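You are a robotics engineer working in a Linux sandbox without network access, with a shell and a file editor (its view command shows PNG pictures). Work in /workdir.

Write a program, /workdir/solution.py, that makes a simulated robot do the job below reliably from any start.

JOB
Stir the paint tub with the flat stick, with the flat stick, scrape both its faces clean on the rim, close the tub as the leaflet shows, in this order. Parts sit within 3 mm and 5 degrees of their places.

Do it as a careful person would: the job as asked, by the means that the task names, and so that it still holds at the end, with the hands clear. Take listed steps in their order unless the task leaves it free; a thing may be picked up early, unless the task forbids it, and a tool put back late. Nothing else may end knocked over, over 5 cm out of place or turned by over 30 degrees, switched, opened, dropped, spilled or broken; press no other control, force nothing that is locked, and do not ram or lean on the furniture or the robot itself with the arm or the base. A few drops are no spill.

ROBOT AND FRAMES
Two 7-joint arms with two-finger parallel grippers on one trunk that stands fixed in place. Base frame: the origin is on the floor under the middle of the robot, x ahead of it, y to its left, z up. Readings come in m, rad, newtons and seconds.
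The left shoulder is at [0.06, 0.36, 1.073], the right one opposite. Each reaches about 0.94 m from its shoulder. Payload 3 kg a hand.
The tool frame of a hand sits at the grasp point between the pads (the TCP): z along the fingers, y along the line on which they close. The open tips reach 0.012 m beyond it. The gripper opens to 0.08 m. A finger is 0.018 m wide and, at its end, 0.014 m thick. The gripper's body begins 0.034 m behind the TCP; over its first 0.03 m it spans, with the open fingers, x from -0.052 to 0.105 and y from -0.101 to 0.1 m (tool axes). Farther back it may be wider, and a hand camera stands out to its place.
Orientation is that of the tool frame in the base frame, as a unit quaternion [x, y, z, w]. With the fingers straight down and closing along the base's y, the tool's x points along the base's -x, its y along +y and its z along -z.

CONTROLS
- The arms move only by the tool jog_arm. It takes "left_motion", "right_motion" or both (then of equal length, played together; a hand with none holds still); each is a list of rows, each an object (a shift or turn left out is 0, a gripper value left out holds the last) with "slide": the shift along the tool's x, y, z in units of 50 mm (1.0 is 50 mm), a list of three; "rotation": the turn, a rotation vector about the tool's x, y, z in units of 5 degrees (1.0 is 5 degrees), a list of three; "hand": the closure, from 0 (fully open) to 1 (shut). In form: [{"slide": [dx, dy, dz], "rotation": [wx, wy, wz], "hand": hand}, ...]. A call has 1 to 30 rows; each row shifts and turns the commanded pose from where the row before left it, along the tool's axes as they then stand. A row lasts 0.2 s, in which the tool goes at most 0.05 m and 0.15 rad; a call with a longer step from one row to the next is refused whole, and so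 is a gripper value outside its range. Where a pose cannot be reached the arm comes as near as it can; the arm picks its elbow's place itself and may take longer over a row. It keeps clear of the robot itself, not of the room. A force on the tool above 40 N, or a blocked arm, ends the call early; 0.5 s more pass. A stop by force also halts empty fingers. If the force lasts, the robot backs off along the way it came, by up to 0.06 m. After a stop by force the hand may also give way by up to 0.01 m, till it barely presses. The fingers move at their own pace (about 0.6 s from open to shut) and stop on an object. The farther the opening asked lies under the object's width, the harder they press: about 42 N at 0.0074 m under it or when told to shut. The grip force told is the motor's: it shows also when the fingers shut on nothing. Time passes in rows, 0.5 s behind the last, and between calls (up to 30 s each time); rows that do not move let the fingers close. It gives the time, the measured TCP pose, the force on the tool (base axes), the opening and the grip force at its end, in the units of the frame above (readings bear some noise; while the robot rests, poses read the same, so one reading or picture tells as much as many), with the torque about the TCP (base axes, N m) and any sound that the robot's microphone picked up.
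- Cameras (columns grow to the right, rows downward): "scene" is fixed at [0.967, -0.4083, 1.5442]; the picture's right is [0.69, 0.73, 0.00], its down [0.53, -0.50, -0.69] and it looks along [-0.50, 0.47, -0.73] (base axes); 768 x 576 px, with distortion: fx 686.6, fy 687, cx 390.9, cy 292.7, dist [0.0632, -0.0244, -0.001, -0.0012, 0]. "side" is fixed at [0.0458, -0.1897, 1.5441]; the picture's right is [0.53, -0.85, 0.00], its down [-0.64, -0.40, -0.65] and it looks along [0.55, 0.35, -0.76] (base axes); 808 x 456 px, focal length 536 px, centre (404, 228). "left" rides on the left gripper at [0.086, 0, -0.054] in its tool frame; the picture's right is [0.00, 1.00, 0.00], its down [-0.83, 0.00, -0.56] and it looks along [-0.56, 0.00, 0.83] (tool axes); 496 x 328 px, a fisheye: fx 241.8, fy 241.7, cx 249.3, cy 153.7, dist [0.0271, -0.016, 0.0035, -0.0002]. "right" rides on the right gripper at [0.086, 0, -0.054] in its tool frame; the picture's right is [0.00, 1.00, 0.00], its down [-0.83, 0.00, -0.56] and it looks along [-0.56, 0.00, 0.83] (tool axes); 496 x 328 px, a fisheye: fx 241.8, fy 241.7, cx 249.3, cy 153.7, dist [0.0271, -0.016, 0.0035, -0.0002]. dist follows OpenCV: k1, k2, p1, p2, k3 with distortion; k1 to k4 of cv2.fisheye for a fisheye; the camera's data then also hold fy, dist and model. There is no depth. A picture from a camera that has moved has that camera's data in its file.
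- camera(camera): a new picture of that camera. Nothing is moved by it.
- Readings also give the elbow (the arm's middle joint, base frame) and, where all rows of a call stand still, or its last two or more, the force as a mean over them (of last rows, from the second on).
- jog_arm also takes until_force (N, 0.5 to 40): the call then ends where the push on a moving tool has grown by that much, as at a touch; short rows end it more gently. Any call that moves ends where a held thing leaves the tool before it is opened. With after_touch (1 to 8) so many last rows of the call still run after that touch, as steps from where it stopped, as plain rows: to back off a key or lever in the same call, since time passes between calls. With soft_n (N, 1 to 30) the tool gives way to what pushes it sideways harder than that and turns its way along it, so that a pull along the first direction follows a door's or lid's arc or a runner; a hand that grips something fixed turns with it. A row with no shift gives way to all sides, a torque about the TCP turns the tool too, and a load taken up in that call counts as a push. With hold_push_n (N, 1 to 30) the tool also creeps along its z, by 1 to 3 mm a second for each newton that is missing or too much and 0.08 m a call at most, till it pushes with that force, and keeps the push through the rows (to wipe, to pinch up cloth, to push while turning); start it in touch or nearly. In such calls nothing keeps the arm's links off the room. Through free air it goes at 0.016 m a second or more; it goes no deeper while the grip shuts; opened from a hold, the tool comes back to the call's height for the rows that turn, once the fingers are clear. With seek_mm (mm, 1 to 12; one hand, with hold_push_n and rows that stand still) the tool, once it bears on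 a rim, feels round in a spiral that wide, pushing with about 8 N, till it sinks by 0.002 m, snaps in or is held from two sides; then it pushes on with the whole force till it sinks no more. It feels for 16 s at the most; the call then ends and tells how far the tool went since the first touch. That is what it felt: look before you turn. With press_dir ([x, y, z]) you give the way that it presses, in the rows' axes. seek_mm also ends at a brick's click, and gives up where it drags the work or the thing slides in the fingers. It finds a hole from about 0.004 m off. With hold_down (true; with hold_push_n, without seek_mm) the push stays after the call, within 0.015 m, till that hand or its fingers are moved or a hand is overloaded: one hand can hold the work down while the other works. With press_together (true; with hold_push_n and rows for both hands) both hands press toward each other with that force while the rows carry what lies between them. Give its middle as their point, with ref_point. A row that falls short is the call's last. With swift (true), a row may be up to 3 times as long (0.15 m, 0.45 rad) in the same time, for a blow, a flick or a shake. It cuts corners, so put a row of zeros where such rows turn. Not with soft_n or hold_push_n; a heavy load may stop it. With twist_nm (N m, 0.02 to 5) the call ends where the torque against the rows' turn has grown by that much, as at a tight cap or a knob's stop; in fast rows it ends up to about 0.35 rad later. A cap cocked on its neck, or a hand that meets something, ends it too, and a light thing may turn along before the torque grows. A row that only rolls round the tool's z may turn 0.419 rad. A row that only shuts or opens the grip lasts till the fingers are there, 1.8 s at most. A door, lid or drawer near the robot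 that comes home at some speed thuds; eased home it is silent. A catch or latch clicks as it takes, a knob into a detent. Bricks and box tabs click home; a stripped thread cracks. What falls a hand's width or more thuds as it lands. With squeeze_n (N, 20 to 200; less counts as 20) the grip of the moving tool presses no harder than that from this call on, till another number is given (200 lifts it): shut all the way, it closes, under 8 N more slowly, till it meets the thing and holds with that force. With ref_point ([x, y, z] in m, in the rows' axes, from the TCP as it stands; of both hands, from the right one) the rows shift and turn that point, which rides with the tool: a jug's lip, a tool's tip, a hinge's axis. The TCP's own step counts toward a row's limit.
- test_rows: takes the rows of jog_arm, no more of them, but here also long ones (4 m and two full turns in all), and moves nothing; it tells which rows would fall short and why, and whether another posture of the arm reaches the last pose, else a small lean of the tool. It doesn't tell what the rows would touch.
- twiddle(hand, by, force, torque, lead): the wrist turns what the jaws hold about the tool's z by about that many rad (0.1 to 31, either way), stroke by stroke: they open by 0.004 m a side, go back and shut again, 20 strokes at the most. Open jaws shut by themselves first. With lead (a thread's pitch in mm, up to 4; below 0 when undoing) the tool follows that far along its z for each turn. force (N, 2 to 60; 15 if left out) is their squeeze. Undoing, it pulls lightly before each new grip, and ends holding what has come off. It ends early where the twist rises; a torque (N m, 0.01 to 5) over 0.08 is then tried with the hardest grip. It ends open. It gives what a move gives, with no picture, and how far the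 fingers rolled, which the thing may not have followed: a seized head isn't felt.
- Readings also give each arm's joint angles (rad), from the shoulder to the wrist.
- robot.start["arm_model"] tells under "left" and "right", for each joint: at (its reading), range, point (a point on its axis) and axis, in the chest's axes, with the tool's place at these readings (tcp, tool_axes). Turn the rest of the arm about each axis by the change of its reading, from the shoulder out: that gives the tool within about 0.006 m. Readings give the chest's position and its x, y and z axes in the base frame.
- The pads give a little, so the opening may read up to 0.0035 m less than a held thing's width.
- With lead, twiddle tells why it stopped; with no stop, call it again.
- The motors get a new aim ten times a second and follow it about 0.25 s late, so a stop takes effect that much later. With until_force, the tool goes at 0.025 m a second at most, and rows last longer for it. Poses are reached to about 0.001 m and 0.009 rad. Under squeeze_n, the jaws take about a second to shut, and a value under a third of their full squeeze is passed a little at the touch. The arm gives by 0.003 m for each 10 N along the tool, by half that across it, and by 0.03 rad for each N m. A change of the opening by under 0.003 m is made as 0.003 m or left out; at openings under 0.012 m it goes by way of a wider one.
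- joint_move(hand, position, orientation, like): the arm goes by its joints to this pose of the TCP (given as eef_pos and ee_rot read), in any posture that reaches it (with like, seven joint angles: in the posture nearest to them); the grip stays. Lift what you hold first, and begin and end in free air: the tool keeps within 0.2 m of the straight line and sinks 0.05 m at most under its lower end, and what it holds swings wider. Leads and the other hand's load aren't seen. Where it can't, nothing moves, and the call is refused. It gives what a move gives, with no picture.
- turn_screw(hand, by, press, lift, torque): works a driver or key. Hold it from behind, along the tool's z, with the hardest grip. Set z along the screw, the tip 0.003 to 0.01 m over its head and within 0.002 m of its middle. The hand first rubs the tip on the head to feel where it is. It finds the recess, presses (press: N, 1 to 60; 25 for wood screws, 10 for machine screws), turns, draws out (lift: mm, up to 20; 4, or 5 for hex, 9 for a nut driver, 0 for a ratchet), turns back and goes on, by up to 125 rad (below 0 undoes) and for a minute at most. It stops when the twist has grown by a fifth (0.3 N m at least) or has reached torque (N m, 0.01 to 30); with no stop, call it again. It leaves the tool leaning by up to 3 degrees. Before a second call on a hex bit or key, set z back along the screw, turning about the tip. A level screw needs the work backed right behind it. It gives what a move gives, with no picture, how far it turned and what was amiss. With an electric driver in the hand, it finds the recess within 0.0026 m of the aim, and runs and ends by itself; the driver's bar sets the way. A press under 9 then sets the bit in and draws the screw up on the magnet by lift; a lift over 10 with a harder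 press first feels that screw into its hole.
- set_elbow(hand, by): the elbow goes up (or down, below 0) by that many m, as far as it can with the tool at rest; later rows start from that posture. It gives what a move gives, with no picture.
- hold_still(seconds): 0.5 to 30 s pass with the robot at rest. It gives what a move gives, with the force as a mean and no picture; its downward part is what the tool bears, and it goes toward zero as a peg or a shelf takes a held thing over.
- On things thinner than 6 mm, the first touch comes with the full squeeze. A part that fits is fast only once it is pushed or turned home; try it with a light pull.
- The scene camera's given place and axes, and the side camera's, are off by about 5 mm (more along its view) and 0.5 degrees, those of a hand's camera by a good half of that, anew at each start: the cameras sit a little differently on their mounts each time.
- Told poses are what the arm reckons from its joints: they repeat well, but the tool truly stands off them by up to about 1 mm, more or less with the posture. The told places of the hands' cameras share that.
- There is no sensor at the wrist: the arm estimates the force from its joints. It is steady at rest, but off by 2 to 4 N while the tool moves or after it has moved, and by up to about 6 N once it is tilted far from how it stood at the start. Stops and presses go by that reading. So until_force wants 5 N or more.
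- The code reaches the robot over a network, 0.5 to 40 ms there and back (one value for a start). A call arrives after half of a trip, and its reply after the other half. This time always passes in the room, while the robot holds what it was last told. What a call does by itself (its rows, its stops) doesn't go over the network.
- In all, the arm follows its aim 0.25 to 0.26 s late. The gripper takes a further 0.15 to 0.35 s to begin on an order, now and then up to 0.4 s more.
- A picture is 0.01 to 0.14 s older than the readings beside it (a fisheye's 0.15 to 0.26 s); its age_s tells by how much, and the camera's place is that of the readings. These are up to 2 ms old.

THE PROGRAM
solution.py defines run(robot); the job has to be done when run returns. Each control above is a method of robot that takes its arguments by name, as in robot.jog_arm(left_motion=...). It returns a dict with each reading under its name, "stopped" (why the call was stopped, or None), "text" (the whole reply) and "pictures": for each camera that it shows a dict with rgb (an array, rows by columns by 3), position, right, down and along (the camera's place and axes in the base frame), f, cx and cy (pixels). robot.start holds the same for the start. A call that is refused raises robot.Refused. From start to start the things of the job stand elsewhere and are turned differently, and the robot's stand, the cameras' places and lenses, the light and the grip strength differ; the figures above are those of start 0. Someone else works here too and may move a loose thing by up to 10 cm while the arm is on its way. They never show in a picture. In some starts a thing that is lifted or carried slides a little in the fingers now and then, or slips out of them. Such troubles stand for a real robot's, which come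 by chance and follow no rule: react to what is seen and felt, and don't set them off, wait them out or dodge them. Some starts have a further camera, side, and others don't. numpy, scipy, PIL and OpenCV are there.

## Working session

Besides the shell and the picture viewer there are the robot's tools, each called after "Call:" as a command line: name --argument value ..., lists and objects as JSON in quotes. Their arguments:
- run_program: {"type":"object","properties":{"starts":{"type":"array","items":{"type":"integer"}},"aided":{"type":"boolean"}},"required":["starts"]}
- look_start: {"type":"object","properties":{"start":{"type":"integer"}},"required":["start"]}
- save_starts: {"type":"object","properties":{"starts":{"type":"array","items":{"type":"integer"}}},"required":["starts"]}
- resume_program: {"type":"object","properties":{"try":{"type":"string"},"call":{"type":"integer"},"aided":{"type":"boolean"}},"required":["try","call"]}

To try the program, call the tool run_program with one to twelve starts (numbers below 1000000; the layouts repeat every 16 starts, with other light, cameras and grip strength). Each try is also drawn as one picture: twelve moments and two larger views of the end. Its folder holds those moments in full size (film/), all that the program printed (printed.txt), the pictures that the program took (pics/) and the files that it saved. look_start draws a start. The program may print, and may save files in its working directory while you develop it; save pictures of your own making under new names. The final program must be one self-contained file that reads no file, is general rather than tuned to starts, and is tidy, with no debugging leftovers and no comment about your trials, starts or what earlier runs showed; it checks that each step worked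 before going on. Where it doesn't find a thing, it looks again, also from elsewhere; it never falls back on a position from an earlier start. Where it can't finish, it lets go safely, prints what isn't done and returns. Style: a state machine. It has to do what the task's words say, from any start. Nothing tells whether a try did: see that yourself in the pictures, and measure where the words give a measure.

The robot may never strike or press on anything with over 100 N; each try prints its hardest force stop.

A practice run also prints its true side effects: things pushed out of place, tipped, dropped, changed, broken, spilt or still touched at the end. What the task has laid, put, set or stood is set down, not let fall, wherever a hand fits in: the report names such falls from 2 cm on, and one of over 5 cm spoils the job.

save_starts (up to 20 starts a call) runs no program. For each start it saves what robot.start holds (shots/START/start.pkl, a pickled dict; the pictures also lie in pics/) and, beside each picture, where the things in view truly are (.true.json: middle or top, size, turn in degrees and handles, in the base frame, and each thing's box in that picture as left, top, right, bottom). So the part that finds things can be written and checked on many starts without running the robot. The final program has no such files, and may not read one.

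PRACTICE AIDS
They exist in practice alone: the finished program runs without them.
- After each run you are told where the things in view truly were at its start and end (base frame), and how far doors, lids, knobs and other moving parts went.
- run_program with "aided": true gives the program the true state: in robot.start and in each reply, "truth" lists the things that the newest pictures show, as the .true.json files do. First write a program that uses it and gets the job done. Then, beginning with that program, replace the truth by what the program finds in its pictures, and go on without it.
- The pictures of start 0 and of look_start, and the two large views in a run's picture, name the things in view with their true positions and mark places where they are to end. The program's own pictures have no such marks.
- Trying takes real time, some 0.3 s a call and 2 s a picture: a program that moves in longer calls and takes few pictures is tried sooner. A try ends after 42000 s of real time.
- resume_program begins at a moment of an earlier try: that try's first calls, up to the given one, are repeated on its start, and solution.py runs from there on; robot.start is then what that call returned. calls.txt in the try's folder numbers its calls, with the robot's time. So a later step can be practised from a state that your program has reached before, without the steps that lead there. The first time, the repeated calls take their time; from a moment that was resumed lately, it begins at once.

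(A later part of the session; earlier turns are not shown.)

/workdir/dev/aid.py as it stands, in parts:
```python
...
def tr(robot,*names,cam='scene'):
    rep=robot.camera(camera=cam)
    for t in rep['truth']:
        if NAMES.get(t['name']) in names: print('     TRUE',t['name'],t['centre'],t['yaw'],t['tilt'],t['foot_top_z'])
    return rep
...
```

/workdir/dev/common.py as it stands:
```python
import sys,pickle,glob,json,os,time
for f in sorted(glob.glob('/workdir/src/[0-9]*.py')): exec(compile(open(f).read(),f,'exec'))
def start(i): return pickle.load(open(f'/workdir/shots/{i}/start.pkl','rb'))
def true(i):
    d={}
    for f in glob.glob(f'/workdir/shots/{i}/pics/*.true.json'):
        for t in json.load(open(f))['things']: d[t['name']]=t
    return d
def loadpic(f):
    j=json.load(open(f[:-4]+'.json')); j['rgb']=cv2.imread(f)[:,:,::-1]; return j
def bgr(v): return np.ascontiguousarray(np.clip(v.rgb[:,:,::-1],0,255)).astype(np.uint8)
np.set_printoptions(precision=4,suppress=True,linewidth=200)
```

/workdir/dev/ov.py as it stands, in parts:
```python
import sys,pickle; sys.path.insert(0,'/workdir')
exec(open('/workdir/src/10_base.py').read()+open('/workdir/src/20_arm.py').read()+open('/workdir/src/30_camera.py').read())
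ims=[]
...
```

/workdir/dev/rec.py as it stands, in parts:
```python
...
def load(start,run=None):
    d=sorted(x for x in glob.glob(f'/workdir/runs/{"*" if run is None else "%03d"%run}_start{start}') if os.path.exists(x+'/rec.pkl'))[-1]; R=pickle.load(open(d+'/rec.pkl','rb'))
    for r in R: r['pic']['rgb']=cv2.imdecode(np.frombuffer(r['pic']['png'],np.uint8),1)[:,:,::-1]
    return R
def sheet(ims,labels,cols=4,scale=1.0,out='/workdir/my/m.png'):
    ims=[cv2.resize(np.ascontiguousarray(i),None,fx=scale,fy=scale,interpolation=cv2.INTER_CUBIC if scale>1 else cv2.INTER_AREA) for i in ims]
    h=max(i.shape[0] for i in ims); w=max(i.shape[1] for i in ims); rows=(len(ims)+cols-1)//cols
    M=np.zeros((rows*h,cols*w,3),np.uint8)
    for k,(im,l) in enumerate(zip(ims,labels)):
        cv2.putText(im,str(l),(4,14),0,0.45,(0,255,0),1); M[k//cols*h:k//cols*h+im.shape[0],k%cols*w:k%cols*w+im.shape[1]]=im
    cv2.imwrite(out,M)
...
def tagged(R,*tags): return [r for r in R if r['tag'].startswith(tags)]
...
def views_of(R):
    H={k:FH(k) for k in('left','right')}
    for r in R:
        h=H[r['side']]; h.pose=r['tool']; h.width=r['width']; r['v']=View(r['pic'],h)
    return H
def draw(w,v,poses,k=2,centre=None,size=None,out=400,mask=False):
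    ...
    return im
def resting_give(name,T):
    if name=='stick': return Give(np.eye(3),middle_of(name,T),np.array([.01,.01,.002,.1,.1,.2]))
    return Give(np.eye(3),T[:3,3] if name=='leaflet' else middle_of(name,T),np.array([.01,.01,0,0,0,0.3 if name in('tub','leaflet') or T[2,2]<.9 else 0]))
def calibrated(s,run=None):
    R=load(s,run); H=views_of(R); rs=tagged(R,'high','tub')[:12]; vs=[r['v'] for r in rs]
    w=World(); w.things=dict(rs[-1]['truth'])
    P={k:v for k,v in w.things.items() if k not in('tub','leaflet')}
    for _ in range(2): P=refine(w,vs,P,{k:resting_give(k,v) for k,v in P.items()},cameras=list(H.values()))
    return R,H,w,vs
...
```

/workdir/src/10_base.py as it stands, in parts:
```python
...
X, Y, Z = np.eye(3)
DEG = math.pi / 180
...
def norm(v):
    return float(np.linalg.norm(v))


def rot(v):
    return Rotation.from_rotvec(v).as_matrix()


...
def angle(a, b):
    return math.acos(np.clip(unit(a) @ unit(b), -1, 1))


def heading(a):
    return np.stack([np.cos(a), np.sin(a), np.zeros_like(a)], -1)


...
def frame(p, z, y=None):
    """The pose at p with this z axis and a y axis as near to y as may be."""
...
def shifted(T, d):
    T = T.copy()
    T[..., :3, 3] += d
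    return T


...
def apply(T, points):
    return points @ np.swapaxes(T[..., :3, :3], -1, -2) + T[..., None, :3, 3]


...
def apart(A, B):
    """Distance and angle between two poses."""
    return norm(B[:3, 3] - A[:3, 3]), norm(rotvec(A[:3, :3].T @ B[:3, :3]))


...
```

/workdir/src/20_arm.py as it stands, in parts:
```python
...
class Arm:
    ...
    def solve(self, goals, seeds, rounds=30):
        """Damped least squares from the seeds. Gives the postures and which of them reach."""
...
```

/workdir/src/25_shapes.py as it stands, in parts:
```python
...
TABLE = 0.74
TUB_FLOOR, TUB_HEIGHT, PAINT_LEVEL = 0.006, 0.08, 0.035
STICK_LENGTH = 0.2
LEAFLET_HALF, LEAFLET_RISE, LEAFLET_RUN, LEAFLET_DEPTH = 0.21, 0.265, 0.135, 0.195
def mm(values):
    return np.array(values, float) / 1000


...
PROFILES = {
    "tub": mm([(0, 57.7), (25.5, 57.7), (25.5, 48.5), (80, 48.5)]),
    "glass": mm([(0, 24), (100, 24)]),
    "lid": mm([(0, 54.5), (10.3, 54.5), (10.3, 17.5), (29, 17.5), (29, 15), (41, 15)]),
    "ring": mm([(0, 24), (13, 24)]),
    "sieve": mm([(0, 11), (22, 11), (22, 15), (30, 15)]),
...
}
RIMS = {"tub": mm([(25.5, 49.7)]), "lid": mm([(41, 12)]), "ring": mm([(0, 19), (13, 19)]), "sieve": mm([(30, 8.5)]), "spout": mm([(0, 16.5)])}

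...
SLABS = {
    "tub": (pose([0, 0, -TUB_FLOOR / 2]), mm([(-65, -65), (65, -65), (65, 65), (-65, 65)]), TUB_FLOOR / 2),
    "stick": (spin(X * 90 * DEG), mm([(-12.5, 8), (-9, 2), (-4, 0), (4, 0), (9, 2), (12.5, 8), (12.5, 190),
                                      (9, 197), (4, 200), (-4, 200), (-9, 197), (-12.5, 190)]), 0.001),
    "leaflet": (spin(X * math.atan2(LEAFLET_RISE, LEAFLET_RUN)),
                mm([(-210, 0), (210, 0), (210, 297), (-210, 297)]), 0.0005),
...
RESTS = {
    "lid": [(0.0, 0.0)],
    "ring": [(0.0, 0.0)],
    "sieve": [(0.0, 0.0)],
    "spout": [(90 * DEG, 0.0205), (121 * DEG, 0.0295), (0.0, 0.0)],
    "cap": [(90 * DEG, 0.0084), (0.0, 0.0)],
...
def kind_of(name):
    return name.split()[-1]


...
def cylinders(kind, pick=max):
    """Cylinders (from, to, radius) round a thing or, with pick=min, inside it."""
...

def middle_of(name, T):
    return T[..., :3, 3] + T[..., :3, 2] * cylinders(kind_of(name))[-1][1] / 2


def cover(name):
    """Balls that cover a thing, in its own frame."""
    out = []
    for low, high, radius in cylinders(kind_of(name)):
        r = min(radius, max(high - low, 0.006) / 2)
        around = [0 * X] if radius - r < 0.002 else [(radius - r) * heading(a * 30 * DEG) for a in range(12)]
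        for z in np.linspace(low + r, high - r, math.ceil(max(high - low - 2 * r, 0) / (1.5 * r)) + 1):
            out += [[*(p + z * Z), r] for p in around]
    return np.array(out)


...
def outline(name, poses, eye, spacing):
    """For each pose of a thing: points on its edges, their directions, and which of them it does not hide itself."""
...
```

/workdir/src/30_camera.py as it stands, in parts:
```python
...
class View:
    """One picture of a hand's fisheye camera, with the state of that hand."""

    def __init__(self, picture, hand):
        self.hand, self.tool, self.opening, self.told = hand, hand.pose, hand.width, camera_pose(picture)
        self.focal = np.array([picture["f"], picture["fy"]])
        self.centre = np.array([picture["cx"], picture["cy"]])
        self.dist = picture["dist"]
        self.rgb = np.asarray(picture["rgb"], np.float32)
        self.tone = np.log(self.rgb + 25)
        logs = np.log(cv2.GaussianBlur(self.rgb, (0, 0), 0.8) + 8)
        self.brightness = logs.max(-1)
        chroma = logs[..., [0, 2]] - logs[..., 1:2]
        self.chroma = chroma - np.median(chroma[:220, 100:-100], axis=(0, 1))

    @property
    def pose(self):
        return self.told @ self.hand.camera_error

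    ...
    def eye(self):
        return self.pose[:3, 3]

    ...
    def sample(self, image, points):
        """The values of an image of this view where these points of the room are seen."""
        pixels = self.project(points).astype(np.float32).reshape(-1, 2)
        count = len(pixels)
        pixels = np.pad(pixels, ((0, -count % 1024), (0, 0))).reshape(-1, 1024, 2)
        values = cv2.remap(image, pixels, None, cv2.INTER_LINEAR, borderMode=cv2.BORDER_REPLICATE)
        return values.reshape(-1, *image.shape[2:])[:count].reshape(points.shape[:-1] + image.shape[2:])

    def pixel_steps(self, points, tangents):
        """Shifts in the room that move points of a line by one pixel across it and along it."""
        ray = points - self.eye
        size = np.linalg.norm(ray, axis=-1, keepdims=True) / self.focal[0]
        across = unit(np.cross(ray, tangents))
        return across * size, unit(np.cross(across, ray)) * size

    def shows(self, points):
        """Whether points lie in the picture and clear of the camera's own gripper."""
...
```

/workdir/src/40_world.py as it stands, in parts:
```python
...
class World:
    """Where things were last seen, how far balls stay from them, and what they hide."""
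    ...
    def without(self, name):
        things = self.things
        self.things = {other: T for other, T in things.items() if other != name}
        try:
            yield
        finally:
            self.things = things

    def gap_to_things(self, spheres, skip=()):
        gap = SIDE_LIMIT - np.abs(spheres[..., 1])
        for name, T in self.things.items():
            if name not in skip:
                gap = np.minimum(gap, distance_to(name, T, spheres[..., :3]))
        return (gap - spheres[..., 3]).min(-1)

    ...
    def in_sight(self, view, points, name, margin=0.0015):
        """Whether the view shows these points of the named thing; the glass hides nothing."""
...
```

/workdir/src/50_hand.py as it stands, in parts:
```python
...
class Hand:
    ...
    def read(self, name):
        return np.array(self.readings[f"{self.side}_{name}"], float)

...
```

```bash
cd /workdir; cat > /tmp/a.py <<'E'
exec(open('/workdir/dev/rec.py').read())
import warnings; warnings.simplefilter('ignore')
CELL=0.003
xs=np.arange(0.2,0.99,CELL); ys=np.arange(-0.28,0.36,CELL)
def grid(h): return np.stack([*np.meshgrid(xs,ys,indexing='ij'),np.full((len(xs),len(ys)),TABLE+h)],-1)
def band(a,b):
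    n=math.ceil(b/CELL); r=np.hypot(*np.mgrid[-n:n+1,-n:n+1])*CELL; k=((r>=a)&(r<=b)).astype(np.float32); return k/k.sum()
L={'tub':(41,0,40,75,90),'lid':(10,25,48,60,70),'ring':(8,18,24,31,38),'green ring':(8,18,24,31,38),'yellow ring':(8,18,24,31,38),'sieve':(25,0,6,22,30),'spout':(20,0,12,36,45),'cap':(8,0,5,18,26),'stick':(175,0,6,22,32),'glass':(30,0,18,40,50)}
out={k:[] for k in L}
for s in range(32,48):
    R,H,w,vs=calibrated(s); tr=dict(w.things); w.things={k:tr[k] for k in('tub','leaflet')}
    vs=vs[:6]
    for n,l in L.items():
        h,a,b,c,d=mm(l); T=tr[n]; p=middle_of(n,T) if n!='stick' else T[:3,3]+T[:3,2]*(TABLE+h-T[2,3])/T[2,2]
        m=32; G=np.stack([*np.meshgrid(p[0]+np.arange(-m,m+1)*CELL,p[1]+np.arange(-m,m+1)*CELL,indexing='ij'),np.full((2*m+1,2*m+1),TABLE+h)],-1)
        cs=[]
        for v in vs:
            ok=w.in_sight(v,G,n).astype(np.float32); F=v.sample(np.dstack([v.brightness,v.chroma]),G)*ok[...,None]
            val=[]
            for k in (band(a,b),band(c,d)):
                wt=cv2.filter2D(ok,-1,k)[m,m]; val.append(cv2.filter2D(F,-1,k)[m,m]/wt if wt>0.4 else np.nan*np.ones(3))
            cs.append(val[0]-val[1])
        out[n].append([*np.nanmedian(cs,0),np.isfinite(cs).all(1).sum()])
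np.set_printoptions(precision=2)
for n,v in out.items(): v=np.array(v); print(n,'min',v.min(0),'med',np.median(v,0),'max',v.max(0))
E
python3 /tmp/a.py
```

```text
tub min [-0.21  0.61  0.59  5.  ] med [-0.13  0.8   0.67  5.5 ] max [0.03 0.96 0.76 6.  ]
lid min [ 0.34 -0.08 -0.07  4.  ] med [ 0.5   0.03 -0.05  5.  ] max [ 0.55  0.04 -0.03  6.  ]
ring min [-0.29  0.39  0.36  4.  ] med [-0.19  0.43  0.4   5.  ] max [-0.15  0.51  0.47  6.  ]
green ring min [-0.43 -0.5  -0.23  4.  ] med [-0.36 -0.44 -0.21  6.  ] max [-0.21 -0.38 -0.18  6.  ]
yellow ring min [ 0.14  0.21 -0.79  4.  ] med [ 0.2   0.22 -0.68  5.  ] max [ 0.26  0.24 -0.61  6.  ]
sieve min [-0.59 -0.   -0.04  4.  ] med [-0.42  0.02 -0.01  5.  ] max [-0.19  0.04  0.    6.  ]
spout min [-1.12  0.03 -0.02  4.  ] med [-0.92  0.04 -0.    5.  ] max [-0.79  0.06  0.01  6.  ]
cap min [ 0.06  0.85 -0.1   5.  ] med [ 0.2   0.92 -0.08  6.  ] max [ 0.27  0.98 -0.07  6.  ]
stick min [-0.07  0.14 -0.4   3.  ] med [ 0.07  0.2  -0.31  5.  ] max [ 0.19  0.25 -0.16  6.  ]
glass min [-0.38  0.04 -0.01  5.  ] med [-0.3   0.06  0.01  5.5 ] max [-0.11  0.16  0.06  6.  ]
```

```bash
cd /workdir && python3 - <<'E'
s=open('src/25_shapes.py').read()
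a=s.index('def middle_of'); b=s.index('def cover')
s=s[:a]+'''def bulk_of(name):
    """The middle of a thing's bulk, in its own frame."""
    low, high, radius = np.array(cylinders(kind_of(name))).T
    return np.average((low + high) / 2, weights=(high - low) * radius ** 2) * Z


def middle_of(name, T):
    return apply(T, bulk_of(name)[None])[..., 0, :]


'''+s[b:]
s=s.replace('"spout": mm([(0, 16.5)])}','"spout": mm([(0, 16.5)])}')
open('src/25_shapes.py','w').write(s)

s=open('src/30_camera.py').read()
s=s.replace('''        self.brightness = logs.max(-1)
        chroma = logs[..., [0, 2]] - logs[..., 1:2]
        self.chroma = chroma - np.median(chroma[:220, 100:-100], axis=(0, 1))
''','''        self.colour = np.dstack([logs.max(-1), logs[..., 0] - logs[..., 1], logs[..., 2] - logs[..., 1]])
''')
s=s.replace('''    """One picture of a hand's fisheye camera, with the state of that hand."""''','''    """One picture of a hand's fisheye camera. Its colour is brightness, redness and blueness, as logarithms."""''')
open('src/30_camera.py','w').write(s)
E
cat > src/60_fit.py <<'E'
# ---------------------------------------------------------------- matching outlines to pictures

# How far a pose may be off: the spread of shifts (m) along the axes and of turns (rad) about them.
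# The turns go round the pivot, a point in the thing's own frame.
Give = namedtuple("Give", "axes pivot spread")


def size_of(name):
    kind = kind_of(name)
    return max(SLABS[kind][1].max() / 2 if kind in SLABS else 0, PROFILES[kind][:, 1].max() if kind in PROFILES else 0)


def edge_peaks(view, points, tangents, reach):
    """The edges near points of an outline: their offsets across it (px) and their clearness, from 0 to 1."""
    across, along = view.pixel_steps(points, tangents)
    steps = np.arange(-reach - 1, reach + 1.1, 0.5)
    probes = points[:, None] + steps[:, None] * across[:, None]
    colours = sum(view.sample(view.rgb, probes + side * along[:, None]) for side in (-1, 0, 1)) / 3
    change = np.linalg.norm(colours[:, 2:] - colours[:, :-2], axis=-1)
    before, here, after = change[:, :-2], change[:, 1:-1], change[:, 2:]
    offsets = steps[2:-2] + 0.25 * (before - after) / np.minimum(before - 2 * here + after, -1e-6)
    noise = 6 + 0.03 * colours[:, 2:-2].sum(-1)
    peak = (here >= before) & (here > after)
    return np.where(peak, offsets, 99), peak * here ** 2 / (here ** 2 + noise ** 2), across


def lever(points, across, axes, pivot):
    """How far (px) points move across their outline for each shift along the axes and turn about them."""
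    gradient = across / (across ** 2).sum(-1, keepdims=True)
    return np.hstack([gradient @ axes, np.cross(points - pivot, gradient) @ axes])


def moved(T, give, change):
    R = rot(change[..., 3:] @ give.axes.T) @ T[..., :3, :3]
    return pose(T[..., :3, 3] + (T[..., :3, :3] - R) @ give.pivot + change[..., :3] @ give.axes.T, R)


def refine(world, views, poses, gives, cameras=(), reaches=(4, 3, 2)):
    """Moves things (poses and gives by name), and the listed hands' cameras, till outlines lie on the edges seen."""
    poses, names = dict(poses), list(poses)
    spread = np.concatenate([gives[name].spread for name in names] + [[0.003] * 3 + [0.006] * 3] * len(cameras))
    total = np.zeros(len(spread))
    for reach in reaches:
        rows = []
        for view, (k, name) in itertools.product(views, enumerate(names)):
            T, give = poses[name], gives[name]
            spacing = max(2.5 * norm(T[:3, 3] - view.eye) / view.focal[0], size_of(name) / 16)
            points, tangents, seen = (a[0] for a in outline(name, T[None], view.eye, spacing))
            seen &= world.in_sight(view, points, name)
            if seen.any():
                offsets, clearness, across = edge_peaks(view, points[seen], tangents[seen], reach)
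                J = np.zeros((len(offsets), len(spread)))
                J[:, 6 * k:6 * k + 6] = lever(points[seen], across, give.axes, apply(T, give.pivot[None]))
                if view.hand in cameras:
                    c = 6 * (len(names) + cameras.index(view.hand))
                    J[:, c:c + 6] = -lever(points[seen], across, view.pose[:3, :3], view.eye)
                rows.append((J * spread, offsets, clearness))
        if not rows:
            break
        J, offsets, clearness = (np.vstack(parts) for parts in zip(*rows))
        change, each = np.zeros(len(spread)), np.arange(len(J))
        for width in reach * np.array([0.7, 0.7, 0.5, 0.5, 0.35, 0.35]):
            merit = clearness ** 2 * np.exp(-0.5 * ((offsets - (J @ change)[:, None]) / width) ** 2)
            best = merit.argmax(1)
            weighted = J.T * merit[each, best]
            change = np.linalg.solve(weighted @ J + np.eye(len(spread)), weighted @ offsets[each, best] - total)
        total += change
        changes = (change * spread).reshape(-1, 6)
        for name, step in zip(names, changes):
            poses[name] = moved(poses[name], gives[name], step)
        for hand, step in zip(cameras, changes[len(names):]):
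            hand.camera_error = hand.camera_error @ pose(step[:3], rot(step[3:]))
    return poses


def match(world, views, name, poses, blur=1.0):
    """For each pose of a thing: how well (up to 1) the views show edges along its outline."""
    merit, shown = np.zeros(len(poses)), np.zeros(len(poses))
    for view in views:
        points, tangents, own = outline(name, poses, view.eye, size_of(name) / (3 if len(poses) > 20 else 8))
        seen = own & world.in_sight(view, points, name)
        if seen.any():
            image = cv2.GaussianBlur(view.tone, (0, 0), 0.7 * blur)
            across, along = (((view.sample(image, points[seen] + 1.2 * blur * step)
                               - view.sample(image, points[seen] - 1.2 * blur * step)) ** 2).sum(-1)
                             for step in view.pixel_steps(points[seen], tangents[seen]))
            value = np.zeros(seen.shape)
            value[seen] = (across - along) / (across + along + 0.012)
            merit += value.sum(1) / own.sum(1)
            shown += seen.sum(1) / own.sum(1)
    return merit / (shown + 0.1 * len(views))


def fit(world, views, name, guesses, give, blurs=(2.5, 1.5)):
    """The pose near one of the guesses that suits the views best, and how well it does."""
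    random, poses = np.random.default_rng(0), guesses
    for blur in blurs:
        for _ in range(2):
            best = poses[np.argsort(-match(world, views, name, poses, blur))[:8]]
            steps = random.normal(0, blur / blurs[0], (120, 6)) * give.spread
            poses = np.concatenate([best, moved(best[np.arange(120) % len(best)], give, steps)])
    best = poses[np.argsort(-match(world, views, name, poses, 1.5))[:3]]
    poses = np.array([refine(world, views, {name: T}, {name: give})[name] for T in best])
    scores = match(world, views, name, poses)
    return poses[scores.argmax()], scores.max()


E
cat > src/62_find.py <<'E'
# ---------------------------------------------------------------- searching the table

CELL = 0.003
TABLE_TOP = np.stack(np.meshgrid(np.arange(0.2, 0.99, CELL), np.arange(-0.28, 0.36, CELL), TABLE, indexing="ij"), -1)[:, :, 0]
RING_COLOURS = {"purple ring": (-0.19, 0.43, 0.4), "green ring": (-0.36, -0.44, -0.21), "yellow ring": (0.2, 0.22, -0.68)}

# How a thing stands out: the height at which to look, the radii between which it lies and those between which
# its surroundings lie (mm), and the step in colour from them to it.
MARKS = {
    "tub": (41, (0, 40), (75, 90), (-0.13, 0.8, 0.67)),
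    "stick": (175, (0, 6), (22, 32), (0.07, 0.2, -0.31)),
    "lid": (9, (25, 48), (60, 70), (0.5, 0.03, -0.05)),
    **{name: (9, (18, 24), (31, 38), step) for name, step in RING_COLOURS.items()},
    "spout": (22, (0, 12), (36, 45), (-0.92, 0.04, 0.0)),
    "cap": (9, (0, 5), (18, 26), (0.2, 0.92, -0.08)),
    "sieve": (22, (0, 6), (22, 30), (-0.42, 0.02, 0.0)),
}


def band_mean(colours, seen, radii):
    """The mean colour between two radii round each cell; nan where too little of that is seen."""
    n = math.ceil(radii[1] / CELL)
    r = np.hypot(*np.mgrid[-n:n + 1, -n:n + 1]) * CELL
    kernel = ((r >= radii[0]) & (r <= radii[1])).astype(np.float32)
    count = cv2.filter2D(seen, -1, kernel)
    return cv2.filter2D(colours * seen[..., None], -1, kernel) / np.where(count > 0.4 * kernel.sum(), count, np.nan)[..., None]


def likely_spots(world, views, name):
    """Points at which most views show the thing's colour against its surroundings."""
    height, own, around, step = MARKS[name]
    points, likeness = TABLE_TOP + mm(height) * Z, []
    for view in views:
        seen, colours = world.in_sight(view, points, name).astype(np.float32), view.sample(view.colour, points)
        contrast = band_mean(colours, seen, mm(own)) - band_mean(colours, seen, mm(around))
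        along = contrast @ step / np.dot(step, step)
        aside = np.linalg.norm(contrast - along[..., None] * step, axis=-1) / norm(step)
        likeness.append(np.clip(np.minimum(along, 0.9 + 0.1 * along) - 0.7 * aside, 0, None))
    mean = np.nansum(likeness, 0) / (np.isfinite(likeness).sum(0) + 0.5)
    mean[world.gap_to_things(np.pad(points, ((0, 0), (0, 0), (0, 1)))[:, :, None], skip=(name, "stick")) < 0.003] = 0
    peaks = (mean == ndimage.maximum_filter(mean, 7)) & (mean > max(0.55 * mean.max(), 0.2))
    return points[peaks][np.argsort(-mean[peaks])[:6]]


def grid_round(point, reach, step):
    offsets = np.arange(-reach, reach + step / 2, step)
    return point + np.array([[x, y, 0] for x in offsets for y in offsets])


def guesses_for(world, views, name):
    """Poses in which a thing may stand or lie."""
    turns = np.arange(0, 360, 15) * DEG
    if name == "leaflet":
        return [pose([x, y, TABLE], rot(Z * yaw * DEG)) for x in np.arange(0.36, 0.8, 0.02)
                for y in np.arange(0.14, 0.44, 0.012) for yaw in range(-24, 25, 4)]
    if name == "glass":
        if "stick" in world.things:
            return pose(grid_round(np.r_[apply(world.things["stick"], 0.04 * Z[None])[0, :2], TABLE], 0.016, 0.004))
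        return pose(grid_round(world.things[name][:3, 3], 0.12, 0.008)) if name in world.things else []
    spots = likely_spots(world, views, name)
    if name == "tub":
        return [pose([*spot[:2], TABLE + TUB_FLOOR], rot(Z * yaw * DEG)) for spot in spots for yaw in range(-45, 45, 5)]
    if name == "stick":
        axes = [Z + math.tan(lean * DEG) * heading(yaw) for yaw in turns for lean in (13, 19)]
        return [frame(spot - (spot[2] - TABLE - GLASS_FLOOR) * axis, axis, axis - Z) for spot in spots for axis in axes]
    lying = [pose([0, 0, TABLE + height], rot(Z * yaw) @ rot(Y * tilt))
             for tilt, height in RESTS[kind_of(name)] for yaw in (turns if math.sin(tilt) > 0.1 else [0])]
    return [shifted(P, (spot - middle_of(name, P)) * [1, 1, 0]) for spot in spots for P in lying]


def resting(name, shift=0.003, turn=0.15):
    """How far the pose of a thing that rests on the table or in the glass may be off."""
    if name == "leaflet":
        return Give(np.eye(3), 0 * Z, np.array([2 * shift, 2 * shift, 0, 0, 0, turn / 8]))
    if name == "stick":
        return Give(np.eye(3), 0.15 * Z, np.array([shift, shift, shift / 4, turn / 5, turn / 5, turn]))
    return Give(np.eye(3), bulk_of(name), np.array([shift, shift, 0, 0, 0, turn / 4 if name == "tub" else turn]))


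def search(world, views, name):
    """The pose in which the views show a thing best, and how well; None and 0 if they show nothing like it."""
    guesses = np.array(guesses_for(world, views, name))
    if not len(guesses):
        return None, 0.0
    if len(guesses) > 1000:
        scores = np.concatenate([match(world, views, name, some, 4) for some in np.array_split(guesses, len(guesses) // 500)])
        guesses = guesses[np.argsort(-scores)[:200]]
    return fit(world, views, name, guesses, resting(name))


E
sed -i 's/^STICK_LENGTH = 0.2$/STICK_LENGTH, GLASS_FLOOR = 0.2, 0.012/' src/25_shapes.py
python3 - <<'E'
s=open('/workdir/dev/rec.py').read()
a=s.index('def resting_give'); b=s.index('def calibrated')
s=s[:a]+'def resting_give(name,T): return resting(name,0.01,0.3)\n'+s[b:]
open('/workdir/dev/rec.py','w').write(s)
E
cat > dev/t4.py <<'E'
exec(open('/workdir/dev/rec.py').read())
def err(n,P,T):
    if P is None: return 'NONE'
    if n=='leaflet': return '%.0f/%.0f'%(norm((P-T)[:3,3])*1000,apart(P,T)[1]/DEG)
    a=angle(P[:3,2],T[:3,2])/DEG
    if n=='cap': a=min(a,180-a)
    d=norm(middle_of(n,P)-middle_of(n,T))*1000
    return '%.1f/%.0f'%(d,a)+('/%.0f'%(math.asin(min(1,abs(P[:3,0]@T[:3,1])))/DEG) if n=='stick' else '')+('!!!' if d>5 or a>12 else '')
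if __name__=='__main__':
  for s in map(int,sys.argv[1:]):
    R=load(s); H=views_of(R); tr=dict(R[11]['truth']); tr['purple ring']=tr['ring']; hi=[r['v'] for r in tagged(R,'high')]; w=World(); out=f'{s} '; t0=time.time()
    for n in ('tub','leaflet','stick','glass','lid','purple ring','green ring','yellow ring','spout','cap','sieve'):
        t=time.time(); P,sc=search(w,hi,n)
        if n=='tub':
            for _ in range(2): P=refine(w,hi,{n:P},{n:resting(n)},list(H.values()),(6,4,3))[n]
            sc=match(w,hi,n,P[None])[0]
        out+=f'{n[:3]} {sc:.2f} {err(n,P,tr[n])} | '
        if P is not None: w.things[n]=P
    print(out,'%.0fs'%(time.time()-t0),flush=True)
E
(python3 dev/t4.py 32 33 34 35 36 37 38 39 > /tmp/o1 2>&1 &  python3 dev/t4.py 40 41 42 43 44 45 46 47 > /tmp/o2 2>&1; wait); cat /tmp/o1 /tmp/o2
```

```text
32 tub 0.56 3.0/0 | lea 0.48 3/0 | sti 0.72 3.1/1/1 | gla 0.43 2.6/0 | lid 0.63 2.9/0 | pur 0.66 3.5/0 | gre 0.70 3.9/0 | yel 0.68 3.6/0 | spo 0.47 6.4/110!!! | cap 0.55 3.5/2 | sie 0.39 303.8/0!!! |  14s
33 tub 0.54 0.7/0 | lea 0.47 5/0 | sti 0.73 2.5/1/2 | gla 0.41 1.3/0 | lid 0.58 1.1/0 | pur 0.61 0.9/0 | gre 0.72 0.6/0 | yel 0.76 0.5/0 | spo 0.39 6.8/148!!! | cap 0.60 0.5/1 | sie 0.23 404.6/0!!! |  13s
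34 tub 0.58 4.0/0 | lea 0.59 4/0 | sti 0.60 8.3/1/0!!! | gla 0.55 4.0/0 | lid 0.65 3.3/0 | pur 0.66 2.7/0 | gre 0.69 4.5/0 | yel 0.80 4.2/0 | spo 0.41 5.5/90!!! | cap 0.61 3.5/2 | sie 0.34 296.4/0!!! |  13s
35 tub 0.53 2.0/0 | lea 0.55 5/1 | sti 0.73 1.3/0/0 | gla 0.49 0.9/0 | lid 0.62 3.1/0 | pur 0.70 1.5/0 | gre 0.72 3.4/0 | yel 0.75 3.1/0 | spo 0.46 3.2/112!!! | cap 0.55 2.5/1 | sie 0.13 338.4/0!!! |  13s
36 tub 0.50 8.6/0!!! | lea 0.55 8/0 | sti 0.65 10.0/2/1!!! | gla 0.46 11.3/0!!! | lid 0.32 5.7/0!!! | pur 0.53 5.6/0!!! | gre 0.48 12.8/0!!! | yel 0.49 7.1/0!!! | spo 0.43 16.3/116!!! | cap 0.25 7.7/6!!! | sie 0.35 205.3/0!!! |  13s
37 tub 0.53 5.6/0!!! | lea 0.54 5/0 | sti 0.75 4.4/0/3 | gla 0.48 4.5/0 | lid 0.67 5.3/0!!! | pur 0.66 5.5/0!!! | gre 0.71 5.4/0!!! | yel 0.74 5.9/0!!! | spo 0.47 4.7/104!!! | cap 0.56 6.4/1!!! | sie 0.44 94.0/0!!! |  12s
38 tub 0.56 3.7/0 | lea 0.50 10/0 | sti 0.56 4.1/0/2 | gla 0.50 3.3/0 | lid 0.67 4.4/0 | pur 0.64 4.9/0 | gre 0.69 4.8/0 | yel 0.73 4.1/0 | spo 0.52 3.9/1 | cap 0.54 3.7/2 | sie 0.35 346.0/0!!! |  12s
39 tub 0.54 4.3/0 | lea 0.59 8/0 | sti 0.66 3.9/0/1 | gla 0.46 6.1/0!!! | lid 0.65 4.3/0 | pur 0.71 5.7/0!!! | gre 0.69 4.1/0 | yel 0.74 5.0/0!!! | spo 0.43 7.7/114!!! | cap 0.40 5.4/90!!! | sie 0.30 113.7/0!!! |  12s
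40 tub 0.58 2.5/0 | lea 0.57 6/0 | sti 0.71 4.2/1/1 | gla 0.52 3.9/0 | lid 0.67 3.5/0 | pur 0.72 3.4/0 | gre 0.65 3.0/0 | yel 0.77 3.7/0 | spo 0.35 367.5/112!!! | cap 0.58 2.1/1 | sie 0.27 349.9/0!!! |  14s
41 tub 0.55 0.7/0 | lea 0.50 2/0 | sti 0.77 2.9/0/0 | gla 0.43 2.5/0 | lid 0.66 0.9/0 | pur 0.70 1.2/0 | gre 0.69 1.8/0 | yel 0.75 0.7/0 | spo 0.54 0.5/0 | cap 0.52 0.7/1 | sie 0.02 314.4/0!!! |  13s
42 tub 0.56 1.2/0 | lea 0.55 2/0 | sti 0.76 1.7/0/2 | gla 0.48 0.5/0 | lid 0.68 1.7/0 | pur 0.68 2.1/0 | gre 0.71 1.8/0 | yel 0.77 1.0/0 | spo 0.42 4.4/90!!! | cap 0.56 0.5/1 | sie 0.25 466.3/0!!! |  13s
43 tub 0.52 6.8/0!!! | lea 0.59 4/0 | sti 0.69 5.8/1/1!!! | gla 0.38 5.8/0!!! | lid 0.65 7.4/0!!! | pur 0.66 4.7/0 | gre 0.66 6.4/0!!! | yel 0.71 8.0/0!!! | spo 0.71 5.4/16!!! | cap 0.57 6.6/0!!! | sie 0.09 590.9/0!!! |  13s
44 tub 0.54 3.0/0 | lea 0.52 5/0 | sti 0.76 3.9/0/1 | gla 0.36 4.4/0 | lid 0.66 3.5/0 | pur 0.63 4.3/0 | gre 0.71 3.7/0 | yel 0.77 4.0/0 | spo 0.38 5.3/90!!! | cap 0.60 4.1/1 | sie 0.34 362.5/0!!! |  13s
45 tub 0.57 2.0/0 | lea 0.55 4/0 | sti 0.79 2.3/1/3 | gla 0.59 1.8/0 | lid 0.66 3.0/0 | pur 0.67 2.6/0 | gre 0.66 0.6/0 | yel 0.77 1.8/0 | spo 0.43 2.4/33!!! | cap 0.60 2.3/0 | sie 0.39 378.8/0!!! |  12s
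46 tub 0.54 1.1/0 | lea 0.58 6/1 | sti 0.70 2.5/1/1 | gla 0.54 1.9/0 | lid 0.66 1.7/0 | pur 0.65 1.1/0 | gre 0.71 2.0/0 | yel 0.75 1.4/0 | spo 0.32 338.2/121!!! | cap 0.55 1.8/0 | sie 0.33 109.0/0!!! |  12s
47 tub 0.56 6.0/0!!! | lea 0.56 9/0 | sti 0.70 7.8/1/3!!! | gla 0.54 7.8/0!!! | lid 0.64 7.0/0!!! | pur 0.68 5.4/0!!! | gre 0.71 7.6/0!!! | yel 0.76 7.4/0!!! | spo 0.34 284.2/35!!! | cap 0.53 7.4/0!!! | sie 0.28 236.2/0!!! |  12s
```

```bash
cd /workdir && cat > /tmp/a.py <<'E'
exec(open('/workdir/dev/t4.py').read().split("if __name__")[0])
for s in map(int,sys.argv[1:]):
    R,H,w,vs=calibrated(s); tr=dict(w.things); out=f'{s} '
    for vv in (vs[:6],vs):
      for n in ('spout','cap','sieve'):
        with w.without(n):
            sp=likely_spots(w,vv,n); P,sc=search(w,vv,n); d=np.linalg.norm((sp-middle_of(n,tr[n]))[:,:2],axis=1)*1000
            out+=f'{n[:3]} {len(sp)}:{d.argmin() if len(d) and d.min()<10 else "X"} {sc:.2f}({match(w,vv,n,tr[n][None])[0]:.2f}) {err(n,P,tr[n])} | '
    print(out,flush=True)
E
(python3 /tmp/a.py 32 33 34 35 36 37 38 39 > /tmp/o1 2>&1 &  python3 /tmp/a.py 40 41 42 43 44 45 46 47 > /tmp/o2 2>&1; wait); cat /tmp/o1 /tmp/o2
```

```text
32 spo 2:0 0.48(0.46) 6.2/107!!! | cap 1:0 0.55(0.53) 2.1/2 | sie 6:X 0.26(0.54) 138.9/0!!! | spo 2:0 0.44(0.44) 5.7/111!!! | cap 1:0 0.58(0.54) 1.7/2 | sie 6:1 0.60(0.60) 0.3/0 | 
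33 spo 6:0 0.40(0.40) 5.9/149!!! | cap 1:0 0.59(0.58) 0.7/1 | sie 6:X 0.05(0.65) 513.6/0!!! | spo 6:X 0.41(0.43) 7.0/148!!! | cap 1:0 0.58(0.58) 0.5/1 | sie 6:X 0.30(0.61) 146.1/0!!! | 
34 spo 2:0 0.55(0.54) 0.5/1 | cap 1:0 0.59(0.57) 1.0/2 | sie 6:X 0.35(0.59) 201.7/0!!! | spo 1:0 0.52(0.53) 0.7/0 | cap 1:0 0.60(0.59) 0.8/1 | sie 6:1 0.58(0.57) 0.3/0 | 
35 spo 6:0 0.46(0.42) 6.0/112!!! | cap 1:0 0.57(0.50) 2.6/1 | sie 6:X 0.07(0.52) 613.1/0!!! | spo 6:0 0.37(0.42) 5.2/90!!! | cap 1:0 0.56(0.49) 2.6/0 | sie 6:X 0.04(0.49) 601.5/0!!! | 
36 spo 2:0 0.49(0.50) 5.0/116!!! | cap 1:0 0.56(0.56) 1.4/0 | sie 6:4 0.64(0.63) 0.7/0 | spo 1:0 0.45(0.46) 4.6/114!!! | cap 1:0 0.57(0.56) 1.3/1 | sie 6:2 0.60(0.60) 0.7/0 | 
37 spo 6:0 0.48(0.48) 4.9/107!!! | cap 1:0 0.56(0.56) 0.6/1 | sie 6:X 0.07(0.55) 533.1/0!!! | spo 6:X 0.43(0.45) 4.9/107!!! | cap 1:0 0.59(0.58) 0.7/0 | sie 6:X 0.25(0.53) 101.0/0!!! | 
38 spo 2:0 0.37(0.57) 1.8/35!!! | cap 1:0 0.54(0.51) 1.2/3 | sie 6:X 0.41(0.52) 361.2/0!!! | spo 1:0 0.57(0.54) 2.0/0 | cap 1:0 0.56(0.53) 1.5/2 | sie 6:1 0.56(0.56) 0.5/0 | 
39 spo 3:X 0.43(0.38) 4.0/91!!! | cap 1:0 0.47(0.49) 2.7/90!!! | sie 6:X 0.42(0.46) 57.6/0!!! | spo 1:0 0.41(0.45) 4.7/103!!! | cap 1:0 0.56(0.54) 1.5/0 | sie 6:1 0.55(0.49) 1.6/0 | 
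40 spo 1:0 0.43(0.46) 4.9/105!!! | cap 1:0 0.61(0.61) 0.7/0 | sie 6:0 0.61(0.57) 1.6/0 | spo 1:X 0.13(0.50) 13.9/114!!! | cap 1:0 0.58(0.58) 0.9/0 | sie 6:0 0.58(0.55) 1.3/0 | 
41 spo 6:0 0.34(0.56) 1.8/32!!! | cap 1:0 0.53(0.52) 0.8/0 | sie 6:X 0.08(0.57) 340.0/0!!! | spo 6:0 0.60(0.58) 1.0/0 | cap 1:0 0.59(0.56) 1.3/1 | sie 6:X 0.04(0.59) 262.4/0!!! | 
42 spo 4:0 0.57(0.56) 1.6/0 | cap 1:0 0.56(0.56) 0.6/0 | sie 6:0 0.60(0.55) 1.6/0 | spo 1:0 0.56(0.54) 1.5/0 | cap 1:0 0.59(0.60) 0.4/0 | sie 6:1 0.56(0.54) 1.0/0 | 
43 spo 6:0 0.72(0.37) 2.9/15!!! | cap 1:0 0.56(0.55) 0.7/1 | sie 6:X 0.09(0.51) 585.0/0!!! | spo 6:0 0.69(0.35) 3.0/15!!! | cap 1:0 0.60(0.58) 0.8/1 | sie 6:X 0.22(0.49) 347.0/0!!! | 
44 spo 6:X 0.39(0.57) 4.0/90!!! | cap 1:0 0.60(0.57) 1.3/1 | sie 6:X 0.34(0.53) 359.2/0!!! | spo 6:X 0.55(0.55) 0.7/0 | cap 1:0 0.64(0.61) 1.2/1 | sie 6:X 0.34(0.58) 357.7/0!!! | 
45 spo 1:0 0.44(0.59) 3.0/33!!! | cap 1:0 0.61(0.57) 1.8/0 | sie 6:X 0.37(0.49) 148.4/0!!! | spo 1:0 0.43(0.61) 3.5/67!!! | cap 1:0 0.62(0.57) 1.5/0 | sie 4:1 0.55(0.49) 2.4/0 | 
46 spo 3:0 0.46(0.56) 4.3/90!!! | cap 1:0 0.54(0.53) 1.2/1 | sie 6:X 0.33(0.57) 110.7/0!!! | spo 2:0 0.32(0.56) 1.8/31!!! | cap 1:0 0.58(0.57) 1.0/0 | sie 6:1 0.61(0.61) 0.3/0 | 
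47 spo 4:0 0.33(0.46) 292.1/61!!! | cap 1:0 0.58(0.57) 1.1/0 | sie 6:X 0.34(0.62) 127.5/0!!! | spo 2:0 0.30(0.51) 293.1/67!!! | cap 1:0 0.63(0.63) 0.7/0 | sie 6:0 0.61(0.62) 0.6/0 | 
```

```bash
cd /workdir && cat > /tmp/a.py <<'E'
exec(open('/workdir/dev/t4.py').read().split("if __name__")[0])
import warnings; warnings.simplefilter('ignore')
ims=[]
for s in (33,35,41,44,47):
    R,H,w,vs=calibrated(s); tr=dict(w.things); vv=vs[:6]
    G=TABLE_TOP+0.022*Z
    with w.without('sieve'):
        m=np.nan_to_num(np.nanmedian([np.where(w.in_sight(v,G,'spout')[...,None],v.sample(v.rgb,G),np.nan) for v in vv],0))[...,::-1].astype(np.uint8).copy()
    m=cv2.resize(m,None,fx=1.8,fy=1.8)
    for n,c in (('spout',(0,0,255)),('sieve',(0,255,0))):
        with w.without(n):
            for p in likely_spots(w,vv,n): cv2.circle(m,(int((p[1]+0.28)/CELL*1.8),int((p[0]-0.2)/CELL*1.8)),12 if n=='spout' else 8,c,1)
    ims.append(m)
for s in (33,35,41,44,47):
    R,H,w,vs=calibrated(s); tr=dict(w.things); T=tr['spout']
    v=min(vs,key=lambda v:norm(v.eye-T[:3,3])+9*(not v.shows(T[None,:3,3])[0]))
    ims.append(draw(w,v,{'spout':T},centre=middle_of('spout',T),size=0.05,out=384))
sheet(ims,range(10),cols=5)
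E
python3 /tmp/a.py
```

```text
(no output)
```

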